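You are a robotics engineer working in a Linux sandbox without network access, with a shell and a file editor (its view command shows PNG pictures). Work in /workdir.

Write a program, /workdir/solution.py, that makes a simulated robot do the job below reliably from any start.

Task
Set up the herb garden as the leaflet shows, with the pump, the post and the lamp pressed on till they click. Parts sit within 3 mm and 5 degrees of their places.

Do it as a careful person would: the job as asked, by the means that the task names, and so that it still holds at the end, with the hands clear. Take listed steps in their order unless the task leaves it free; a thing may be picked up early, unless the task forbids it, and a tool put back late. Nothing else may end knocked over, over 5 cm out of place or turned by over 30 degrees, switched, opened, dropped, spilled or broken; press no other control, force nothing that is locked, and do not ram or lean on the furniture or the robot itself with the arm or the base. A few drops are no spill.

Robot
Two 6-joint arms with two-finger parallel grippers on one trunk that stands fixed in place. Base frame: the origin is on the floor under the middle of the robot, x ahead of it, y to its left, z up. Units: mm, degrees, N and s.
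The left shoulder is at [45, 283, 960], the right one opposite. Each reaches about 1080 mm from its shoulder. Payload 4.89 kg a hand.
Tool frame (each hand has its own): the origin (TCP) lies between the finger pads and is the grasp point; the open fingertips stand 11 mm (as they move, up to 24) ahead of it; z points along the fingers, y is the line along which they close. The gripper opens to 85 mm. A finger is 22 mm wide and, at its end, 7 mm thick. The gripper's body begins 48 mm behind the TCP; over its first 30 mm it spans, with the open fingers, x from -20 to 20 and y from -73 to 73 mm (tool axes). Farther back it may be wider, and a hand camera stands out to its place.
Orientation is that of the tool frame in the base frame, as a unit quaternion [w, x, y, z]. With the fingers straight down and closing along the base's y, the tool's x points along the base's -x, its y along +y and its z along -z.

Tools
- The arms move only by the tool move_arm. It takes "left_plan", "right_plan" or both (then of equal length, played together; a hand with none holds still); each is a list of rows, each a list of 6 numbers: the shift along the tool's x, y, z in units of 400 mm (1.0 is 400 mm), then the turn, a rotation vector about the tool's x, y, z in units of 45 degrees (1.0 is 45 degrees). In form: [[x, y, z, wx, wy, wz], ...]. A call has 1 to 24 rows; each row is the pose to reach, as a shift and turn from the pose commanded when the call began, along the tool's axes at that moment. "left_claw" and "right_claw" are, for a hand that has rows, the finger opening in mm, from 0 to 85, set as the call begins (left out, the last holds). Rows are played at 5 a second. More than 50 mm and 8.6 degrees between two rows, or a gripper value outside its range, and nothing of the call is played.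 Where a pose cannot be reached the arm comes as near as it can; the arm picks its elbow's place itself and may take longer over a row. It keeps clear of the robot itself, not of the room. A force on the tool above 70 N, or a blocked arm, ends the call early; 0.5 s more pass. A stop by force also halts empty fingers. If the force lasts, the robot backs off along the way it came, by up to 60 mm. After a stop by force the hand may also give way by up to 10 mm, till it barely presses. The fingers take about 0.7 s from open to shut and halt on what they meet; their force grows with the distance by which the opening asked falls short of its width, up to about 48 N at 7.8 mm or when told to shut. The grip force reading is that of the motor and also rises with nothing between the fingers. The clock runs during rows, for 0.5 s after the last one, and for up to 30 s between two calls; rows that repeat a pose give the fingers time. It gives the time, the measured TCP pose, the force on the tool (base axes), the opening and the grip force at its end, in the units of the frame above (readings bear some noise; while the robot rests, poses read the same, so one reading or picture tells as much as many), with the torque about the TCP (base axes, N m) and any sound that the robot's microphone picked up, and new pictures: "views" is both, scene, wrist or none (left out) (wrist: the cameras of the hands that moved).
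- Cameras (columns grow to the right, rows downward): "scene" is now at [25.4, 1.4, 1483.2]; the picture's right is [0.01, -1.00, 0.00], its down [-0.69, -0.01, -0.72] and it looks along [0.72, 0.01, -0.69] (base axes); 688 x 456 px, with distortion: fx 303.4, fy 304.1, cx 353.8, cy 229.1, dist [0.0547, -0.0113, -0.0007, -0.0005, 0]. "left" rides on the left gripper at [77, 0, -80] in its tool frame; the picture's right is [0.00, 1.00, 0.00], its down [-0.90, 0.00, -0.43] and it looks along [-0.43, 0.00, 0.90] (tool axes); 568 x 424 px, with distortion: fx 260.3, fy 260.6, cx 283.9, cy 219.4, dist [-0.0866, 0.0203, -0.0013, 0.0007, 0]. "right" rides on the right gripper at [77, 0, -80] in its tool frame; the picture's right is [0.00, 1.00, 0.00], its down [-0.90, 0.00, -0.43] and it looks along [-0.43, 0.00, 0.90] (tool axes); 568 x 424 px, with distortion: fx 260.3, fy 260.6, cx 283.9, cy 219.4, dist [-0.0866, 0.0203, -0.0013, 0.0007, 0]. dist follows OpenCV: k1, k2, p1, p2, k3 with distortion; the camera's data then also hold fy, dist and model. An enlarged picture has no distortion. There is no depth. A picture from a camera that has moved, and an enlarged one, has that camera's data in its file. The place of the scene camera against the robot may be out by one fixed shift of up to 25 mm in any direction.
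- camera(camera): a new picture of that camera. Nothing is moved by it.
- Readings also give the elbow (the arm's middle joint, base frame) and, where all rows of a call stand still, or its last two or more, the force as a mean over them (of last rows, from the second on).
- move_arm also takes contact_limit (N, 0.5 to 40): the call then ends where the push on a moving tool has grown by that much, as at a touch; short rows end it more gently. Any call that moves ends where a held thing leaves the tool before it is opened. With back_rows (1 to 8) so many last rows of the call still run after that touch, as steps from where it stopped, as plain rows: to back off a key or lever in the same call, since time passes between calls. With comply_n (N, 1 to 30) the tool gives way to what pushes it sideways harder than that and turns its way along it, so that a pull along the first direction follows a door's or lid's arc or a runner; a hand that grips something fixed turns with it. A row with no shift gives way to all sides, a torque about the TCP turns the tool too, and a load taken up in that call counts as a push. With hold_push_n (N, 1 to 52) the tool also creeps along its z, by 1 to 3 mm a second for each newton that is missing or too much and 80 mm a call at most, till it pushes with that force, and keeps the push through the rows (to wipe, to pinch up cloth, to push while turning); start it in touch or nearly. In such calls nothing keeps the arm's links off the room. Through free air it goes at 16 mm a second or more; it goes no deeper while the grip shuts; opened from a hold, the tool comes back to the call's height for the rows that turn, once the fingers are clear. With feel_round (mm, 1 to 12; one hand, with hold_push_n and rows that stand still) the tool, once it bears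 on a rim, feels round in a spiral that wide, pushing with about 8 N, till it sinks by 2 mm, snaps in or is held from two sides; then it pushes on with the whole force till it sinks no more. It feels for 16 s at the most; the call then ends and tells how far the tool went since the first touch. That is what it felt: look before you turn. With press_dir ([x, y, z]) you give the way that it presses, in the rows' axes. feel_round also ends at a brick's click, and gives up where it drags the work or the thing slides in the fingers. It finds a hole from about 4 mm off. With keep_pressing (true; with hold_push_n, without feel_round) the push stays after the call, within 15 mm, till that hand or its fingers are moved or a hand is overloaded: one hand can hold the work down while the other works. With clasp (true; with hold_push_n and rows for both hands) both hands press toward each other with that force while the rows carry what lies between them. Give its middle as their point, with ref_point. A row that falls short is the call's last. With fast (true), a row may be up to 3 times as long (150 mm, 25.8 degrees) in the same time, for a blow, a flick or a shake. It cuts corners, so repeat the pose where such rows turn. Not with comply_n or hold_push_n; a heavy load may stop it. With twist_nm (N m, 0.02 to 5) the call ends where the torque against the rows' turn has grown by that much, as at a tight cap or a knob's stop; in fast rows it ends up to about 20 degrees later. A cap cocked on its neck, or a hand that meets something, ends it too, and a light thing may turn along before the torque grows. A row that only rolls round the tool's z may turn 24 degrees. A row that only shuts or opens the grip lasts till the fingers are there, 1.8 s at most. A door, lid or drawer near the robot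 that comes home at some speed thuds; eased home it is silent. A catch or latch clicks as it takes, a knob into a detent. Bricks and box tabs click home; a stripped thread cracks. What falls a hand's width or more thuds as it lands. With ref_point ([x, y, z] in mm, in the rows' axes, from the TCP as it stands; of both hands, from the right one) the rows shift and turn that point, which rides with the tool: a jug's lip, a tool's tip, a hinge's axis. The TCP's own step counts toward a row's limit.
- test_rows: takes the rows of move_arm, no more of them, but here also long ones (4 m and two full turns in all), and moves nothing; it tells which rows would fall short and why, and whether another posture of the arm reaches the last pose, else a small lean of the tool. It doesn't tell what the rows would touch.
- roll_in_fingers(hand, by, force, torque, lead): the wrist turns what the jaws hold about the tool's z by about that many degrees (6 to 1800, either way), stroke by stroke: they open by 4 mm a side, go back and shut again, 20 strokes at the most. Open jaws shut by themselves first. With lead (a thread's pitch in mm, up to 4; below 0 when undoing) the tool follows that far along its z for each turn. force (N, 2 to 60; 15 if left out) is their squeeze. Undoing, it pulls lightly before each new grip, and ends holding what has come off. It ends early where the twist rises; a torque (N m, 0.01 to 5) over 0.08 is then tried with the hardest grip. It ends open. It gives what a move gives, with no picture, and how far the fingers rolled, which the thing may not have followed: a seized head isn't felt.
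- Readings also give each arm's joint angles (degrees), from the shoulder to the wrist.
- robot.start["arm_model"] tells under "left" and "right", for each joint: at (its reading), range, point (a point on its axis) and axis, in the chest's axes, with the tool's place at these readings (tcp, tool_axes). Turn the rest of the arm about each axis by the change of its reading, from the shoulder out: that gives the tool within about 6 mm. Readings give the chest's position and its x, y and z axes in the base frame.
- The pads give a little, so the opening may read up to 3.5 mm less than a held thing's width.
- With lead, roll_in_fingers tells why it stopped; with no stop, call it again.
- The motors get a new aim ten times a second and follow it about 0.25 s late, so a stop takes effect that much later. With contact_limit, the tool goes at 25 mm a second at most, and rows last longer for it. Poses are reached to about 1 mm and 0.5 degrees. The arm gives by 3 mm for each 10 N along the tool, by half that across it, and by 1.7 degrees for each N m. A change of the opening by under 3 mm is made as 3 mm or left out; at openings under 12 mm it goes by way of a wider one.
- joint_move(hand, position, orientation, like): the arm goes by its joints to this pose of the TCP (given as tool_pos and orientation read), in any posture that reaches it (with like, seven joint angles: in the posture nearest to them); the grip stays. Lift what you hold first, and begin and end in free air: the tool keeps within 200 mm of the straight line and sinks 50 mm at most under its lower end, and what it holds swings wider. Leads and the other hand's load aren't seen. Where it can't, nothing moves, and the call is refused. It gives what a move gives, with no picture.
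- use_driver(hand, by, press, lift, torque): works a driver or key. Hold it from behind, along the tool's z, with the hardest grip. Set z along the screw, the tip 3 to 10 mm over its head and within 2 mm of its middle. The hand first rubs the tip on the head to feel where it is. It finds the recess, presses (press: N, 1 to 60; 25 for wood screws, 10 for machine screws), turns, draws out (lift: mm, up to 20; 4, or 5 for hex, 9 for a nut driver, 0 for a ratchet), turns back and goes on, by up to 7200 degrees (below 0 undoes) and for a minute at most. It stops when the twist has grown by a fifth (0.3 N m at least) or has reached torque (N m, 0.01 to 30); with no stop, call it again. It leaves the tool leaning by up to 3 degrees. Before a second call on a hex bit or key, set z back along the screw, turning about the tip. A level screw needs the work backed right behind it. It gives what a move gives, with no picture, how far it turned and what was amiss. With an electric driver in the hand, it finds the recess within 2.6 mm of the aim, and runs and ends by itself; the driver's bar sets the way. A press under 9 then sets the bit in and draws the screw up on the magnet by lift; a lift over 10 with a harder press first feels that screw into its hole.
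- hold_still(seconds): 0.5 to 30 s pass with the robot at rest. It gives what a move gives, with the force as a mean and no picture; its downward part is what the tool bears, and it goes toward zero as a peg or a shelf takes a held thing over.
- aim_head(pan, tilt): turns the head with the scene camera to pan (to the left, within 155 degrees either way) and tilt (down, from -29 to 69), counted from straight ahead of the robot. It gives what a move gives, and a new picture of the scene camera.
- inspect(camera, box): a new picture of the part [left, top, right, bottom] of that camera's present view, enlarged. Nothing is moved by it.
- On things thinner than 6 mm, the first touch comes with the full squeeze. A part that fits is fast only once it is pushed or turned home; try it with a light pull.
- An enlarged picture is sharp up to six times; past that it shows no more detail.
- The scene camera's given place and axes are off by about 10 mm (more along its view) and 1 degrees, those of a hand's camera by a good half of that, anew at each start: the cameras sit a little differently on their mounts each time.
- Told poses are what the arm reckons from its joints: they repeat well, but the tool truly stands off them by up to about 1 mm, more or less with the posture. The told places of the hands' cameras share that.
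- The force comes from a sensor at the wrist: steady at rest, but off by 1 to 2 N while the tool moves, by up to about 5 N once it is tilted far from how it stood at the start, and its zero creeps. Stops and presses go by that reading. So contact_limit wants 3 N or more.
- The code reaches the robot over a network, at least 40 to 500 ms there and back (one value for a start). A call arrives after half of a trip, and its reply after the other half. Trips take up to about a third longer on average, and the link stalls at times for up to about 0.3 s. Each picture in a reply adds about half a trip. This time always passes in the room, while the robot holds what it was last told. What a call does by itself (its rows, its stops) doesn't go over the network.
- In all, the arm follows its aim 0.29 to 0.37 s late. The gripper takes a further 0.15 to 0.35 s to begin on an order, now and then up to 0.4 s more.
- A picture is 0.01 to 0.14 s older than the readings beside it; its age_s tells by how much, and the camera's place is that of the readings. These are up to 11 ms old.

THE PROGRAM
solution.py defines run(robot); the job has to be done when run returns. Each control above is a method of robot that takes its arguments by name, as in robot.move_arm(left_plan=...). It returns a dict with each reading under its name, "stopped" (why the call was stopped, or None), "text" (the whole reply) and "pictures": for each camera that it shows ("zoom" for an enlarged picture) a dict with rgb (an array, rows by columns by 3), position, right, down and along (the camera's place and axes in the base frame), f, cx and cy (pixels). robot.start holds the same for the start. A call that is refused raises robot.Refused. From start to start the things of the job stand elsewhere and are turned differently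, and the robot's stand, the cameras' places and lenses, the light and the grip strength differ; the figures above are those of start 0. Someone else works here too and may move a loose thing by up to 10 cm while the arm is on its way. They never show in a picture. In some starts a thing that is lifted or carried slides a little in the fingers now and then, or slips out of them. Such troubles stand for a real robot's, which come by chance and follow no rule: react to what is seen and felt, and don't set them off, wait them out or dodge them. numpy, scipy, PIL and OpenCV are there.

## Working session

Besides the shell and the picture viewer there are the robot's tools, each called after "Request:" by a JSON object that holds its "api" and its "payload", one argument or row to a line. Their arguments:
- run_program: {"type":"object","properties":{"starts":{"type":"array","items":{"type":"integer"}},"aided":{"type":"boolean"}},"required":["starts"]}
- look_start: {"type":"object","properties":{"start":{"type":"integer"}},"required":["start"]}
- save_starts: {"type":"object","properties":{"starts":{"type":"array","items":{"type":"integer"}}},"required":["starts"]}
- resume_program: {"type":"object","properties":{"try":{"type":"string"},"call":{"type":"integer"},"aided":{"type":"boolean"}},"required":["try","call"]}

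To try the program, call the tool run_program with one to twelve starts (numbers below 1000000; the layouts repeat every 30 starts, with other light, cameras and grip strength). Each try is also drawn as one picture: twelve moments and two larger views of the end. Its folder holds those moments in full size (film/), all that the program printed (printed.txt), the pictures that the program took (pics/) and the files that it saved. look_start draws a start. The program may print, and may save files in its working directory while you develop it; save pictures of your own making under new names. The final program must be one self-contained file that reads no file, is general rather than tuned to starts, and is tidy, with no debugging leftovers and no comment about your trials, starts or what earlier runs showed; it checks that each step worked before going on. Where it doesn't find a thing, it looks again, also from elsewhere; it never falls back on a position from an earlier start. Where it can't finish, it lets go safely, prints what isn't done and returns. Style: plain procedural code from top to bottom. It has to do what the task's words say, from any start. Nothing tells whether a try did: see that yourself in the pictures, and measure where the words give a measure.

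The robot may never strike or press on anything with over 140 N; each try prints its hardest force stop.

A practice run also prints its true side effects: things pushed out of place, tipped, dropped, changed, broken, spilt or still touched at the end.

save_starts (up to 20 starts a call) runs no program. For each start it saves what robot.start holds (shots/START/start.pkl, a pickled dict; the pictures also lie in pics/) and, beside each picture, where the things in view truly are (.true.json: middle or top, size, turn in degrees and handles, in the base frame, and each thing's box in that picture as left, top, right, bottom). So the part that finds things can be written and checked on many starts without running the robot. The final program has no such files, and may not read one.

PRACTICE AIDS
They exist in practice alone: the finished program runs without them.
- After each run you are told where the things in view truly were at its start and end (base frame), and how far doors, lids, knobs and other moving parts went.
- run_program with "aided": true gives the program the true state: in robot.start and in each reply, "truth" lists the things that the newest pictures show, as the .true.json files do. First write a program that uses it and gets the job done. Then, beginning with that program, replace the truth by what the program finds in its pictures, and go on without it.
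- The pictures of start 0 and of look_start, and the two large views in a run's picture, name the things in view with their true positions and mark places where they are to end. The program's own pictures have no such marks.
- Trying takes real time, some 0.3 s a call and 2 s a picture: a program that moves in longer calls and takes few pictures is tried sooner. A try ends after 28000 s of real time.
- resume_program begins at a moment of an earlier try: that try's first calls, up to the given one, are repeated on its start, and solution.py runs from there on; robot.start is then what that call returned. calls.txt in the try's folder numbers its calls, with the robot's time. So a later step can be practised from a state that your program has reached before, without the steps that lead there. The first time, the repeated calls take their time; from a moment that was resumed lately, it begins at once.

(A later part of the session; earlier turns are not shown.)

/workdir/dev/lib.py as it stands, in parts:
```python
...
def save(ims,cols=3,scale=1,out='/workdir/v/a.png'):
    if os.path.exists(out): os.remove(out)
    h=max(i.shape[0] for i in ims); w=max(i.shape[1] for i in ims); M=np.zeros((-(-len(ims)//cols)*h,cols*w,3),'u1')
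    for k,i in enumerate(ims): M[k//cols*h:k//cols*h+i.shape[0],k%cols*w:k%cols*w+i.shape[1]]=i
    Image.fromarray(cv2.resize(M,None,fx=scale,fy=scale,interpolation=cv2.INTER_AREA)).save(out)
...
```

View /workdir/v/e0.png

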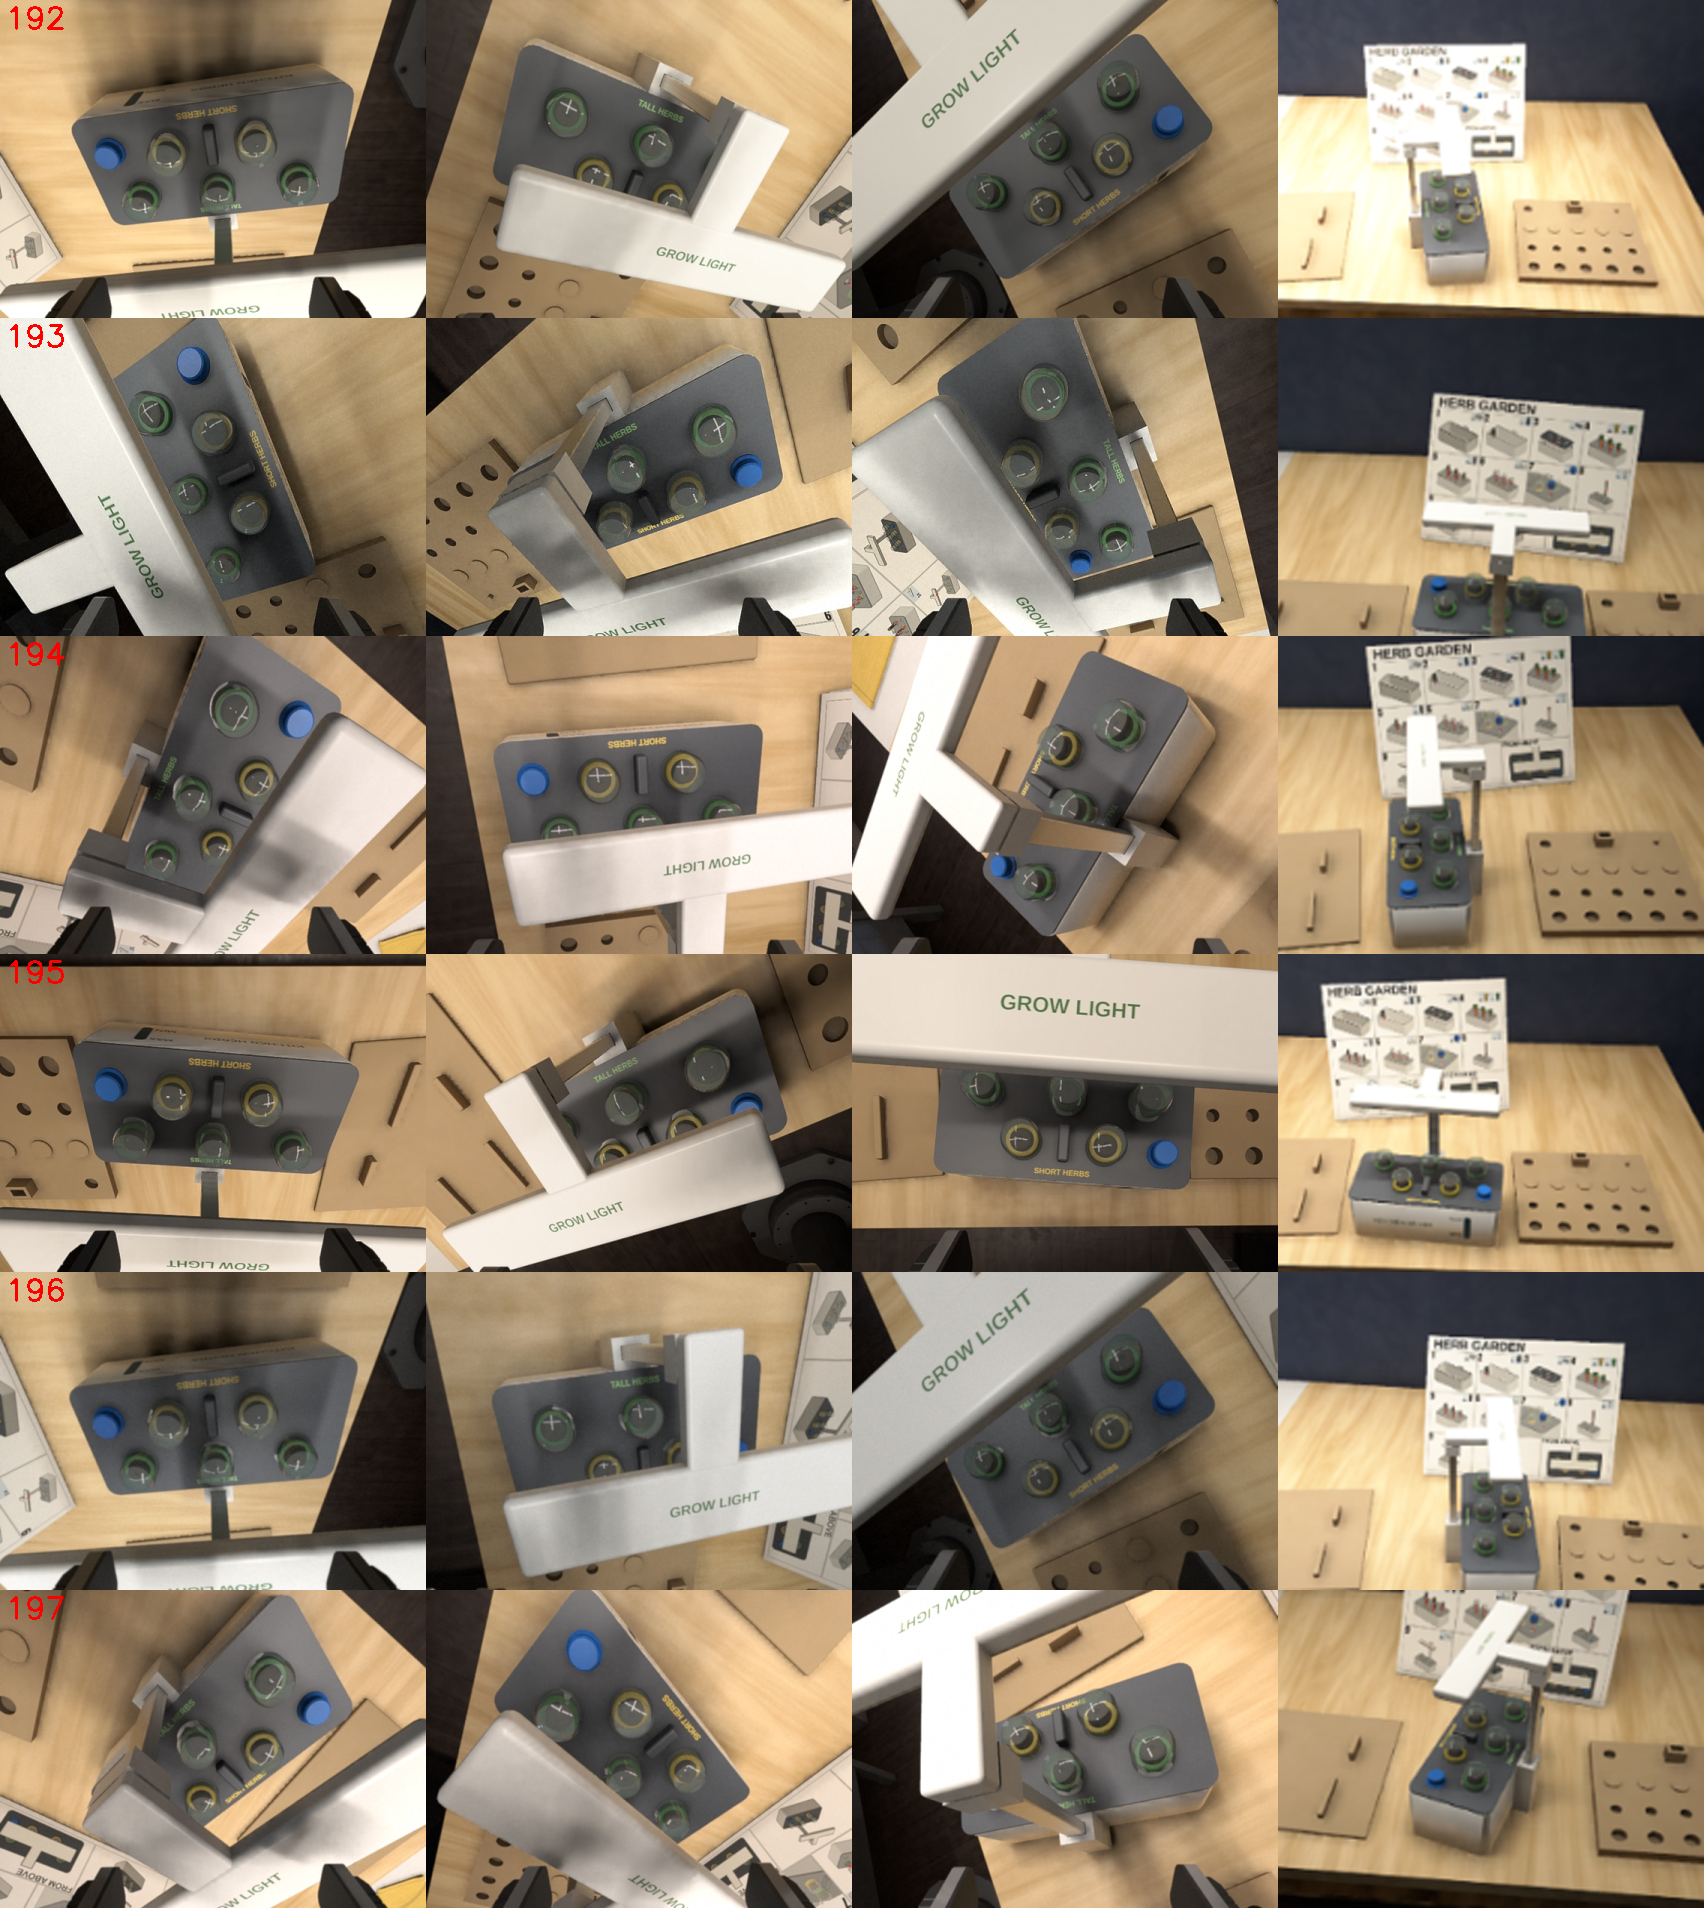

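View /workdir/v/e1.png

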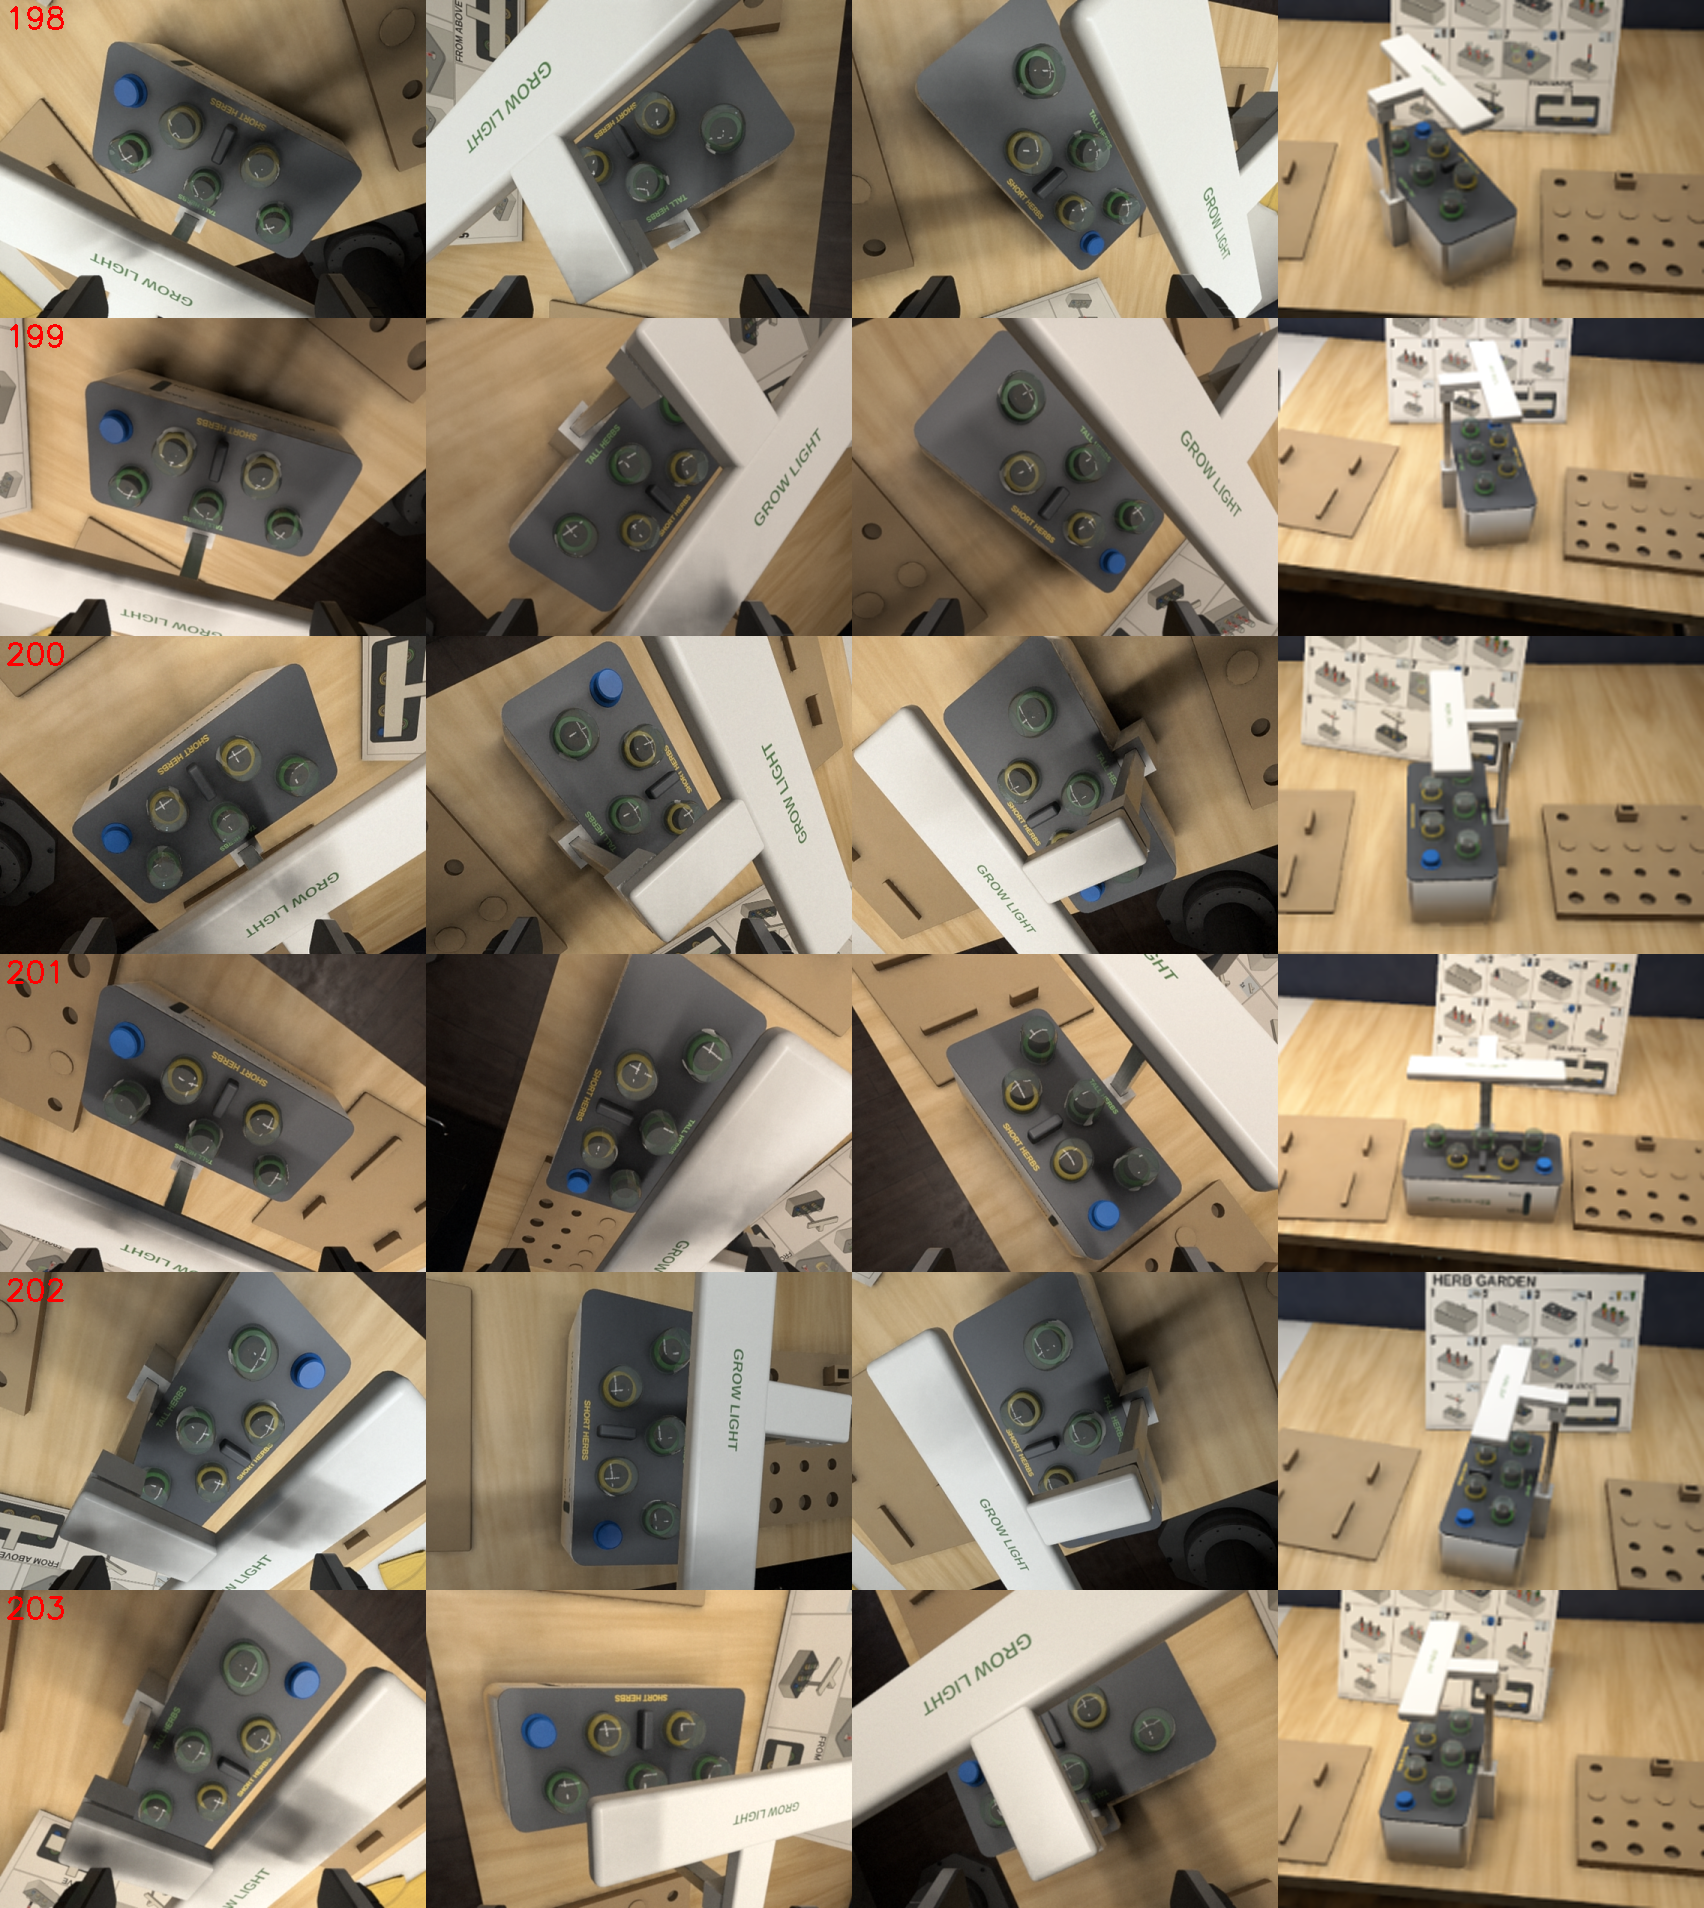

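```bash
cd /workdir && ls -d runs/041* && for d in runs/041*; do [ -f $d/solution.py ] && cmp solution.py $d/solution.py && echo "same $d"; done; cmp solution.py dev/sol_041.py && echo same-dev; wc -l solution.py; ls runs/041_192* | head -30; for d in runs/041_*; do echo "== $d"; cat $d/printed.txt | head -20; done
```

```text
runs/041_start192
runs/041_start193
runs/041_start194
runs/041_start195
runs/041_start196
runs/041_start197
runs/041_start198
runs/041_start199
runs/041_start200
runs/041_start201
runs/041_start202
runs/041_start203
same runs/041_start192
same runs/041_start193
same runs/041_start194
same runs/041_start195
same runs/041_start196
same runs/041_start197
same runs/041_start198
same runs/041_start199
same runs/041_start200
same runs/041_start201
same runs/041_start202
same runs/041_start203
same-dev
2060 solution.py
== runs/041_start192
The herb garden is set up.
== runs/041_start193
The herb garden is set up.
== runs/041_start194
Trying again, as the plug has slipped out of the right hand
Trying again, as the cap has slipped out of the right hand
The herb garden is set up.
== runs/041_start195
The herb garden is set up.
== runs/041_start196
Trying again, as the pump has slipped out of the right hand
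The herb garden is set up.
== runs/041_start197
The herb garden is set up.
== runs/041_start198
Trying again, as the right hand cannot bring the green to its place
The herb garden is set up.
== runs/041_start199
The herb garden is set up.
== runs/041_start200
The herb garden is set up.
== runs/041_start201
The herb garden is set up.
== runs/041_start202
The herb garden is set up.
== runs/041_start203
The herb garden is set up.ls: cannot access 'runs/041_192*': No such file or directory
```

```bash
cd /workdir && grep -n "open(\|imread\|imwrite\|pickle\|truth\|\.save(" solution.py; grep -n "^def " solution.py | wc -l; d=$(ls -d runs/041_* | head -1); sed -n 1,60p $d/calls.txt | cut -c1-220
```

```text
175
1 2.0 s move_arm
2 4.3 s move_arm
3 4.4 s inspect
4 6.2 s move_arm
5 6.3 s inspect
6 9.0 s move_arm
7 9.1 s inspect
8 11.8 s move_arm
9 11.9 s inspect
10 14.6 s move_arm
11 14.7 s inspect
12 18.2 s move_arm
13 18.3 s inspect
14 21.2 s move_arm
15 23.8 s move_arm
16 23.9 s inspect
17 26.4 s move_arm
18 27.4 s move_arm
19 27.5 s inspect
20 30.2 s move_arm
21 30.3 s inspect
22 34.4 s move_arm
23 34.5 s inspect
24 37.0 s move_arm
25 37.1 s inspect
26 63.2 s move_arm
27 64.3 s move_arm
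28 69.2 s move_arm
29 69.3 s inspect
30 74.7 s move_arm
31 74.8 s inspect
32 82.5 s move_arm
33 84.3 s move_arm
34 84.4 s inspect
35 88.2 s move_arm
36 89.9 s move_arm
37 91.9 s move_arm
38 101.5 s move_arm
39 104.2 s move_arm
40 108.5 s move_arm
41 111.6 s move_arm
42 114.5 s move_arm
43 114.6 s inspect
44 118.2 s move_arm
45 118.2 s inspect
46 123.9 s move_arm
47 124.0 s inspect
48 127.8 s move_arm
49 129.7 s move_arm
50 131.7 s move_arm
51 131.8 s inspect
52 145.1 s move_arm
53 148.7 s move_arm
54 150.0 s move_arm
55 150.1 s inspect
56 151.4 s move_arm
57 151.5 s inspect
58 154.2 s move_arm
59 156.0 s move_arm
60 157.9 s move_arm
```

```bash
cd /workdir && grep -n "pump" solution.py | head -60; ls runs/041_start192; ls runs/041_start192/film; ls runs/041_start192/pics | head -60
```

```text
1:"""Set up the herb garden in the leaflet's order: pump, deck, baskets, plugs, domes, cap, post, lamp.
561:PLACE = {'pump': (-100.3, -27.4, -81.8), 'deck': (0, 0, 4.5), 'post': (0, 80, -34.2), 'lamp': (0, 0, 180.3)}
569:           'pump': [(17, 0), (17, 39.5), (14, 41), (14, 66), (12, 68)]}
571:         'pump': [(17, 27), (12, 68)]}
577:        'socket': SOCKET_TOP, 'seat': ring(PLACE['pump'], 20, 56),
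645:    """The edges of a top; for the tank also the pump's seat, for the deck also the plate's lower edges."""
757:                'pump': (np.maximum(ramp(blue, .5, .8), ramp(blue, 0, .12) * ramp(light, -.55, -.85))
911:    seat = apply(where('tank'), PLACE['pump'])
922:    if abs(level - LEVEL['rack']) < 4 and kind not in ('dome', 'pump'):
924:    if level == TABLE and kind == 'pump':
998:TIPS = {'green': (47.5, 4), 'yellow': (47.5, 4), 'plug': (48, 4), 'dome': (8, 6), 'cap': (16, 7), 'pump': (49, 4)}
999:WAISTS = {'green': (20, 52), 'yellow': (20, 52), 'plug': (22, 50), 'dome': (11, 18), 'cap': (0, 26), 'pump': (17, 56)}
1002:         'pump': 22, 'deck': 22, 'post': 48, 'lamp': 28, 'tank': 12}
1003:ARRIVAL = dict({kind: height + 20 for kind, height in HOVER.items()}, pump=90, post=63)
1168:    return 2 * np.minimum(room - 5, 0) - .5 * np.maximum(slant - (12 if kind == 'pump' else 24), 0)
1187:    if kind in ('dome', 'pump'):
1223:COUNT = {'pump': 1, 'cap': 1, 'green': 3, 'yellow': 2, 'plug': 5, 'dome': 5}
1436:    feature = {'pump': 'seat', 'deck': 'tank', 'post': 'socket'}[kind]
1491:CLICKS = ('pump', 'post', 'lamp')
1493:SEAT = {'pump': 6.8, 'post': 15, 'lamp': 12, 'cap': 9, 'plug': 12, 'dome': 3.6}
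1601:    view = view_of(place_of(kind, hole)[:3, 3], raised(poses, HOVER[kind]), obstacles()) * (kind == 'pump')
1642:    if kind == 'pump':
1675:        if seat < height < np.inf and kind in ('pump', 'deck', 'cap'):
1686:            if kind != 'pump' or clicked() or attempt:
1785:    strains += [least_strain(hand, 'pump', places @ pose(PLACE['pump']), tools, awkward) - 12 for hand in SIDE]
1869:STEPS = ([('pump', None), ('deck', None)] + list(zip(['green'] * 3 + ['yellow'] * 2, HOLES))
2020:        if kind in ('pump', 'deck'):
calls.txt
film
film.png
pics
printed.txt
solution.py
00_0s.png
01_24s.png
02_82s.png
03_115s.png
04_177s.png
05_229s.png
06_331s.png
07_412s.png
08_579s.png
09_717s.png
10_931s.png
11_1024s.png
000_left.json
000_left.png
000_right.json
000_right.png
000_scene.json
000_scene.png
003_zoom.json
003_zoom.png
006_zoom.json
006_zoom.png
008_zoom.json
008_zoom.png
011_zoom.json
011_zoom.png
013_zoom.json
013_zoom.png
016_zoom.json
016_zoom.png
020_zoom.json
020_zoom.png
023_zoom.json
023_zoom.png
026_zoom.json
026_zoom.png
028_zoom.json
028_zoom.png
031_zoom.json
031_zoom.png
037_zoom.json
037_zoom.png
040_zoom.json
040_zoom.png
044_zoom.json
044_zoom.png
057_zoom.json
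057_zoom.png
059_zoom.json
059_zoom.png
062_zoom.json
062_zoom.png
067_zoom.json
067_zoom.png
072_zoom.json
072_zoom.png
074_zoom.json
074_zoom.png
084_zoom.json
084_zoom.png
086_zoom.json
086_zoom.png
098_zoom.json
098_zoom.png
100_zoom.json
100_zoom.png
102_zoom.json
102_zoom.png
105_zoom.json
105_zoom.png
107_zoom.json
107_zoom.png
```

```bash
cd /workdir && sed -n 1488,1720p solution.py; sed -n 1865,1880p solution.py; sed -n 1960,2060p solution.py
```

```text
# ---------------------------------------------------------------- handling

CLICKS = ('pump', 'post', 'lamp')
# How far over its place a thing that has found its opening may first bear, and the pushes that send it home.
SEAT = {'pump': 6.8, 'post': 15, 'lamp': 12, 'cap': 9, 'plug': 12, 'dome': 3.6}
PUSHES = dict.fromkeys(CLICKS, (12, 22, 30, 38, 45, 52)) | {'deck': (6,), 'cap': (20, 32, 46), 'plug': (22, 34, 46)}


def clasp(hand, kind, T, width):
    """Shut the fingers on a thing that stands at T; tells whether they have it."""
    set_grip(hand, width - SQUEEZE.get(kind, width))
    if not gripping(hand, width):
        return False
    held = inv(tool(hand)) @ T
    if kind in PROFILE:     # the jaws draw its axis to their middle
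        along = (shift(0, 0, fingertip(width) - 7) - held)[:3, 3] @ held[:3, 2]
        held[1, 3] = -along * held[1, 2]
    HELD[hand] = {'kind': kind, 'pose': held, 'width': width, 'from': T}
    return True


def release(hand):
    """Open the fingers a little and draw them up. Returns the pose at which the thing was let go."""
    load, here = HELD.pop(hand), tool(hand)
    play(hand, [here] * 4 + [backed(here, distance) for distance in (6, 16, 28, 42, 55, 55)], load['width'] + 10)
    return here @ load['pose']


def choose(things, place):
    """The hand and the thing that are easiest to begin with; what lies on the garden comes first."""
    best = (-np.inf,)
    for thing in [t for t in things if t['pose'][2, 3] > LEVEL['tank']] or things:
        near = 'left' if thing['pose'][1, 3] > 60 else 'right'
        for hand in (near, OTHER[near]):
            merit = hold_options(hand, thing, place)[3].max()
            merit -= 3 * (way_up(thing['pose']) != 'top') + 4 * (hand != near)
            best = max(best, (merit, hand, thing), key=lambda option: option[0])
            if merit > 0:
                break
        if best[0] > 6:
            break
    return best[1:]


def approach(hand, thing, place, wary):
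    """Go above the best hold on a thing, if wary after a look from around. Returns pose, width and spread, or None."""
    kind, pictures = thing['kind'], []
    if wary:
        span = 200 if kind in PROFILE else 380
        pictures = look(hand, middle_of(kind, thing['pose']), span / 3 + 170, span, 2)
        if not fit_loose(pictures, thing):
            return None
    before = thing['pose']
    hold, width, spread, merit = max(zip(*hold_options(hand, thing, place)), key=lambda option: option[3])
    if merit < -40:
        raise RuntimeError('there is no room to take the %s' % kind)
    travel(hand, backed(before @ hold, 55), width + spread)
    pictures.append(snap(hand, middle_of(kind, before), 200))
    if fit_loose(pictures, thing) and before[:3, 2] @ thing['pose'][:3, 2] > 0:
        return thing['pose'] @ hold, width, spread
    return None if wary else approach(hand, thing, place, True)


def pick(hand, thing, place):
    """Take a thing up; tells whether the hand has it."""
    kind, T = thing['kind'], thing['pose']
    make_way(hand)
    found = approach(hand, thing, place, kind in ('deck', 'lamp') or way_up(T) != 'top' or in_garden(T))
    if not found:
        return False
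    goal, width, spread = found
    play(hand, [backed(goal, distance) for distance in (*range(44, -1, -4), 0)], contact_limit=6)
    if difference(tool(hand), goal)[0] > 4 or not clasp(hand, kind, thing['pose'], width):
        NOW['missed'].append(goal)
        set_grip(hand, width + spread)
        slide(hand, backed(tool(hand), 55), 12)
        return False
    forget([thing])
    slide(hand, raised(tool(hand), 50 if kind == 'post' else 30), 6)
    return True


def press(hand, force, step=np.eye(4), **options):
    down = tool(hand)[:3, :3].T @ -UP
    rows = rows_of(np.array([step] * 7))
    act('move_arm', **{hand + '_plan': rows}, hold_push_n=force, press_dir=down.tolist(), **options)
    check_grip(hand)


def press_home(hand, kind, depth=-np.inf):
    """Press harder and harder, till a click or a depth, making up for the arm's give. Returns the height reached."""
    upright, steps = tool(hand), np.eye(4)
    for force in PUSHES[kind]:
        step = inv(tool(hand)) @ raised(upright, (tool(hand) - upright)[2, 3]) if kind in CLICKS else np.eye(4)
        press(hand, force, step)
        steps, reached = steps @ step, tool(hand)[2, 3]
        if clicked() or reached < depth:
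            break
    if force > 10:
        press(hand, 3, inv(steps))
    return reached


def clicked():
    return any('snap' in sound or 'click' in sound for sound in NOW['sounds'])


def best_twist(hand, kind, hole):
    """How to turn a held thing about its own axis for its place, so that the hand has room and a view."""
    load = HELD[hand]
    poses, room = placings(hand, kind, place_of(kind, hole), inv(load['pose']), load['width'])
    spins, now = wrist_spin(hand, poses), wrist_spin(hand, tool(hand)[None])
    view = view_of(place_of(kind, hole)[:3, 3], raised(poses, HOVER[kind]), obstacles()) * (kind == 'pump')
    effort = .004 * np.abs(spins - now) + .03 * np.maximum(np.abs(spins) - 130, 0)
    k = np.argmax(np.minimum(room, 6) + .15 * view - effort)
    if room[k] < -20:
        raise RuntimeError('the %s hand cannot bring the %s to its place' % (hand, kind))
    return symmetries(kind)[k]


def beside_socket(hand, over):
    """A tool pose near one over the socket, in which the post's foot shows against the table and hides nothing."""
    steps = np.vstack([ring(0, 36, 16)[:, :3], (0, 0, 0)])
    poses = np.array([pose(step) @ over for step in steps])
    ahead = unit((over @ (HELD[hand]['pose'] - DRAWN_MOUNT))[:3, 3] * [1, 1, 0])
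    merit = steps @ where('tank')[:3, 1] + 3 * np.minimum(steps @ ahead + 15, 0)
    return poses[np.argmax(merit - 200 * ~reachable(hand, poses, 3))]


def line_up(hand, kind, hole, trust):
    """Bring the held thing just over its place by what the camera shows. Returns the tool's pose for the place."""
    load = HELD[hand]

    def goal():
        return place_of(kind, hole) @ twist @ inv(load['pose'])

    def view(span, trust=trust):
        picture = snap(hand, apply(place_of(kind, hole), (0, 0, HOVER[kind])), span)
        fit_load(picture, trust)
        return without_load(picture)

    for last in (False, False, True):
        twist = best_twist(hand, kind, hole)
        planned = goal()
        over = raised(planned, ARRIVAL[kind])
        travel(hand, beside_socket(hand, over) if kind == 'post' else over)
        picture = view(260 if kind in SUNK else 400)
        hidden = kind == 'lamp'     # it covers the whole garden
        seen = hidden or (fit_seat(picture, kind) if kind == 'deck' else fit_garden([picture]))
        if not (seen or last):
            measure_garden(hand)
        elif sum(difference(planned, goal())) < 8:
            break
    if kind == 'pump':
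        slide(hand, raised(goal(), HOVER[kind]))
        fit_seat(view(180), kind)
    if kind == 'post':
        fit_seat(view(180, 1), kind)
        slide(hand, raised(goal(), ARRIVAL[kind] - 5))
    slide(hand, raised(goal(), HOVER[kind] - 4))
    return goal()


def lower(hand, kind, goal):
    """Lower a held thing until it bears. Returns how high it then stands; what clicks has to meet something."""
    end = {'green': 2, 'yellow': 2, 'plug': 8, 'post': -14}.get(kind, -8 if kind in CLICKS else -2)
    touched = slide(hand, raised(goal, end), 2.6, contact_limit=8 if kind == 'post' else 4)
    return (tool(hand) - goal)[2, 3] if touched or kind not in CLICKS else np.inf


def hops(kind, attempt):
    """Small shifts at which a thing that has met a rim is lowered anew, the nearest first."""
    if kind == 'lamp':      # feeling round on top of the post would rock the whole garden
        steps = sorted(grid((0, -2, 2), range(-3, 4), [0]), key=lambda step: np.hypot(.8 * step[0], step[1] + .2))
        return steps[1:] @ where('tank')[:3, :3].T
    return ring(0, 1.2 + attempt, 6)[:, :3] if attempt else []


def insert(hand, kind, hole):
    """Lower the held thing into its place; what clicks is pressed until it does."""
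    make_way(hand)
    seat = SEAT.get(kind, 4.5)
    for attempt in range(3):
        goal = line_up(hand, kind, hole, .03 if attempt or kind == 'post' else .12)
        NOW['sounds'].clear()
        height = lower(hand, kind, goal)
        if seat < height < np.inf and kind in ('pump', 'deck', 'cap'):
            press(hand, 9, feel_round=3 + attempt)
            height = (tool(hand) - goal)[2, 3] - 1
        else:
            for hop in hops(kind, attempt):
                if seat < height < np.inf:
                    slide(hand, raised(pose(hop) @ goal, HOVER[kind] - 4), 4)
                    height = lower(hand, kind, pose(hop) @ goal)
        if height <= seat:
            if kind in CLICKS + ('deck',) and not clicked():
                press_home(hand, kind)
            if kind != 'pump' or clicked() or attempt:
                return
        slide(hand, raised(tool(hand), (goal - tool(hand))[2, 3] + HOVER[kind] + 10), 8)
    raise RuntimeError('the %s does not go into its place' % kind)


def tamp(hand, kind, hole):
    """Press on the top of a thing with the shut fingers, harder and harder; tells whether it went home."""
    top = {'post': (0, 0, 200), 'lamp': (0, 80, -1.5)}.get(kind) or (0, 0, size_of(kind)[1])
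    balls = gripper_balls(0)
    lows = balls[:, :3] @ tool(hand)[:3, :3].T - balls[:, 3:] * UP
    tip = lows[lows[:, 2] < lows[:, 2].min() + 1].mean(0)
    goal = pose(apply(place_of(kind, hole), top) - tip, tool(hand)[:3, :3])
    touched = slide(hand, raised(goal, 24), 6, grip=0, contact_limit=6)
    touched = touched or slide(hand, raised(goal, -6), 2, contact_limit=3)
    height = (tool(hand) - goal)[2, 3]
    if touched and height < 2 * SEAT[kind]:
        height = press_home(hand, kind, goal[2, 3] - 5 * (kind in CLICKS)) - goal[2, 3]
    slide(hand, raised(tool(hand), 45), 10)
    return clicked() if kind in CLICKS else -5 < height < 2


def place_of(kind, hole):
    if kind == 'lamp':
        return where('post') @ pose(np.subtract(PLACE['lamp'], PLACE['post']))
    if hole is None:
        return where('tank') @ pose(PLACE[kind])
    return where('deck') @ shift(*hole, -SUNK[kind])


def hand_over(giver, place):
    """Pass a part that is held by its side or foot to the other hand, which takes it by its top."""
    taker, load = OTHER[giver], HELD[giver]
    kind = load['kind']
    span, spin = (150, FIXED) if kind in PROFILE else (300, 2)


# ---------------------------------------------------------------- the job

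STEPS = ([('pump', None), ('deck', None)] + list(zip(['green'] * 3 + ['yellow'] * 2, HOLES))
         + [('plug', hole) for hole in HOLES] + [('dome', hole) for hole in HOLES]
         + [('cap', FILL_HOLE), ('post', None), ('lamp', None)])
FINISH = ('finish', None)
REVIEWED = [('plug', HOLES[0]), ('dome', HOLES[0]), ('post', None), ('lamp', None), FINISH]     # a review comes first
SHOWN = dict(SUNK, plug=54, post=170)       # the height on a fitted thing by which it is looked at


def deck_sits(hand):
    """Look whether the deck lies level on the rim; the tank may have been drawn along. Returns its pose, or None."""
    place = place_of('deck', None)
    pictures = look(hand, place[:3, 3], 260, 380, 2)


def review():
    """Tell whether the uppermost part in each hole is still there; one that has been moved has to be fitted again."""
    pictures, count = [without(p, known('lamp')) for p in measure_garden('right')], len(DONE)
    uppermost = {hole: kind for kind, hole in STEPS if hole and (kind, hole) in DONE}
    gone = [(kind, hole) for hole, kind in uppermost.items()
            if not (shows(pictures, kind, hole) or sits('right', kind, hole))]
    for kind, hole in gone:
        forget([thing for thing in known(kind, fitted=True) if in_place(thing['pose'], place_of(kind, hole))])
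        del DONE[kind, hole]
    for kind, hole in gone:
        if not astray('right', kind, hole, len(known(kind, fitted=True))):
            tick_off(kind, hole, None)
    return len(DONE) == count


def fit(kind, hole):
    """One step of the leaflet: fetch a thing, put it in its place and see that it sits there."""
    hand = 'left' if kind in ('deck', 'lamp') else 'right'
    spot = None if known(kind, fitted=False) else np.mean(AREA[hand], 0)
    NOW['sounds'].clear()
    for _ in range(12):
        try:
            for holder in list(HELD):
                spot = unload(holder)
                if spot is not None and norm((spot - place_of(kind, hole)[:3, 3])[:2]) < 10:    # it may have gone in
                    T = settled(holder, kind, hole)
                    if T is not None:
                        return tick_off(kind, hole, T)
            if spot is not None:
                search(hand, kind, spot)
            if not known(kind, fitted=False):
                break
            hand, thing = choose(known(kind, fitted=False), place_of(kind, hole))
            spot = middle_of(kind, thing['pose'])
            if kind in ('deck', 'lamp'):
                measure_garden(hand)
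            if not pick(hand, thing, place_of(kind, hole)):
                continue
            if way_up(thing['pose']) != 'top' and passable(kind, inv(HELD[hand]['pose']), HELD[hand]['width']):
                hand = hand_over(hand, place_of(kind, hole))
            if kind in PROFILE and not well_held(hand, place_of(kind, hole)):
                continue
            insert(hand, kind, hole)
            thing = note(kind, release(hand))
            T = settled(hand, kind, hole)
            forget([thing])
            if T is not None or not astray(hand, kind, hole, len(known(kind))):
                return tick_off(kind, hole, T)
            spot = None
        except Exception as trouble:
            print('Trying again, as', trouble)
            spot = tool(hand)[:3, 3]
    raise RuntimeError('the %s could not be fitted' % kind)


def ready_for(kind, hole):
    """Prepare the garden for a step; tells whether the earlier steps still hold."""
    try:
        if kind in ('pump', 'deck'):
            shift_tank()
        return (kind, hole) not in REVIEWED or review()
    except RuntimeError as trouble:
        print('Taking the garden as it stands, as', trouble)
        return True


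def assemble():
    """Take the steps in their order, and look the garden over at the end."""
    for _ in range(2 * len(STEPS)):
        step = next(step for step in STEPS + [FINISH] if step not in DONE)
        ready = ready_for(*step)
        if step == FINISH:
            if not ready:
                raise RuntimeError('there is no room under the lamp to fit a part anew')
            return
        if ready:
            fit(*step)
    raise RuntimeError('parts keep leaving their places')


def run(robot):
    NOW.update(robot.start, robot=robot, sounds=[], missed=[])
    MOUNT.update(left=DRAWN_MOUNT, right=DRAWN_MOUNT)
    try:
        survey()
        assemble()
    except Exception as trouble:
        print('Stopped, as %s. Not fitted: %s.' % (trouble, ', '.join(step[0] for step in STEPS if step not in DONE)))
    for hand in SIDE:
        try:
            if hand in HELD:
                unload(hand)
            park(hand)
        except Exception as trouble:
            print('The %s hand stays where it is, as %s.' % (hand, trouble))
    if not all(DONE.values()):
        print('Put in, but not seen to sit right: %s.' % ', '.join(step[0] for step in DONE if not DONE[step]))
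    elif len(DONE) == len(STEPS):
        print('The herb garden is set up.')
```

```bash
cd /workdir && sed -n 1874,1958p solution.py; cat runs/041_start192/pics/044_zoom.json
```

```text
SHOWN = dict(SUNK, plug=54, post=170)       # the height on a fitted thing by which it is looked at


def deck_sits(hand):
    """Look whether the deck lies level on the rim; the tank may have been drawn along. Returns its pose, or None."""
    place = place_of('deck', None)
    pictures = look(hand, place[:3, 3], 260, 380, 2)
    T, score = best_fit(pictures, 'deck', [place], LYING, CLOSE)
    if score < .45 or T[2, 3] > place[2, 3] + 4.5 or angle_between(T[:3, 2], UP) > 1.2:
        return None
    move_garden('tank', flat((*T[:2, 3], LEVEL['tank']), yaw_of(T)))
    return flat(T[:3, 3], yaw_of(T))


def in_place(T, place, height=0):
    """Whether a thing is in a place, judged by a point at some height on its axis."""
    off = apply(T - place, (0, 0, height))
    return max(norm(off[:2]), abs(off[2])) < 3 and angle_between(T[:3, 2], place[:3, 2]) < 4


def shows(pictures, kind, hole):
    """Whether pictures show a thing in its place."""
    lowest = {'plug': 54, 'post': 36}.get(kind, SUNK.get(kind, -999))

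    def outline(eye):
        rows = outline_of(kind)(eye)
        return rows[rows[:, 2] >= lowest - .1]

    place = place_of(kind, hole)
    T = refine(pictures, place, outline, (1, 1, 1, .5, .5, FIXED if kind in PROFILE else 1), CLOSE[1:])
    return support(pictures, T, outline) > .45 and in_place(T, place, SHOWN.get(kind, 0))


def sits(hand, kind, hole):
    """Look whether a thing that has been let go sits in its place."""
    target = apply(place_of(kind, hole), (0, 0, SHOWN.get(kind, 0)))
    if kind in SUNK and shows([snap(hand, target, 200)], kind, hole):
        return True
    pictures = look(hand, target, 260, 340, 2)
    fit_garden(pictures)
    return shows(pictures, kind, hole)


def set_down(hand):
    """Put a held thing down: a round part on the bare table, any other back where it came from."""
    load = HELD[hand]
    kind = load['kind']
    try:
        goal = resting_place(hand) if kind in PROFILE else load['from'] @ inv(load['pose'])
        travel(hand, raised(goal, 45))
        slide(hand, raised(goal, -8), 3, contact_limit=4)
    except RuntimeError:
        check_grip(hand)
        slide(hand, raised(tool(hand), TABLE - tool(hand)[2, 3]), 4, contact_limit=5)
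        goal = tool(hand)
    release(hand)
    note(kind, goal @ load['pose'])


def unload(hand):
    """Set down what a hand holds; if that has slipped out, draw the fingers clear and return where it was."""
    if not gripping(hand, HELD[hand]['width']):
        return release(hand)[:3, 3]
    set_down(hand)
    return None


def settled(hand, kind, hole):
    """Press a thing home where it needs that, and check that it sits in its place. Returns its pose, or None."""
    if kind == 'deck':
        return deck_sits(hand)
    home = kind in CLICKS and clicked() or kind in ('plug', 'cap') + CLICKS and tamp(hand, kind, hole)
    return place_of(kind, hole) if home or sits(hand, kind, hole) else None


def astray(hand, kind, hole, count):
    """Search for a thing that does not show in its place; tells whether more than count of its kind are elsewhere."""
    search(hand, kind, place_of(kind, hole)[:3, 3])
    forget([thing for thing in known(kind, fitted=False) if in_place(thing['pose'], place_of(kind, hole))])
    return len(known(kind)) > count


def tick_off(kind, hole, T):
    """Note a step as done; as doubtful, if there is no pose at which its thing is known to sit."""
    note(kind, place_of(kind, hole) if T is None else T, fitted=True)
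{"position": [931.7, -373.4, 872.2], "right": [-0.8915, 0.3737, -0.2559], "down": [0.1575, 0.7855, 0.5984], "along": [0.4247, 0.4932, -0.7592], "f": 481.3, "cx": 294.3, "cy": 180.9, "age_s": 0.025}
```

```bash
cd /workdir && mkdir -p v && cat > /tmp/sheet.py <<'E'
import glob, sys, numpy as np
from PIL import Image, ImageDraw
def sheet(files, out, cols, w, h):
    rows = -(-len(files)//cols)
    S = Image.new('RGB', (cols*w, rows*h), 'black')
    for i, f in enumerate(files):
        im = Image.open(f).convert('RGB'); im.thumbnail((w, h))
        ImageDraw.Draw(im).text((3, 3), f.split('start')[1].replace('/pics/', ' ')[:7], fill='red')
        S.paste(im, (i % cols*w, i//cols*h))
    S.save(out)
if __name__ == '__main__':
    files = []
    for s in (192, 196):
        files += sorted(glob.glob(f'runs/041_start{s}/pics/*_zoom.png'))[8:32]
    sheet(files, 'v/pump_probe.png', 8, 230, 172)
E
python3 /tmp/sheet.py
```

```text
(no output)
```

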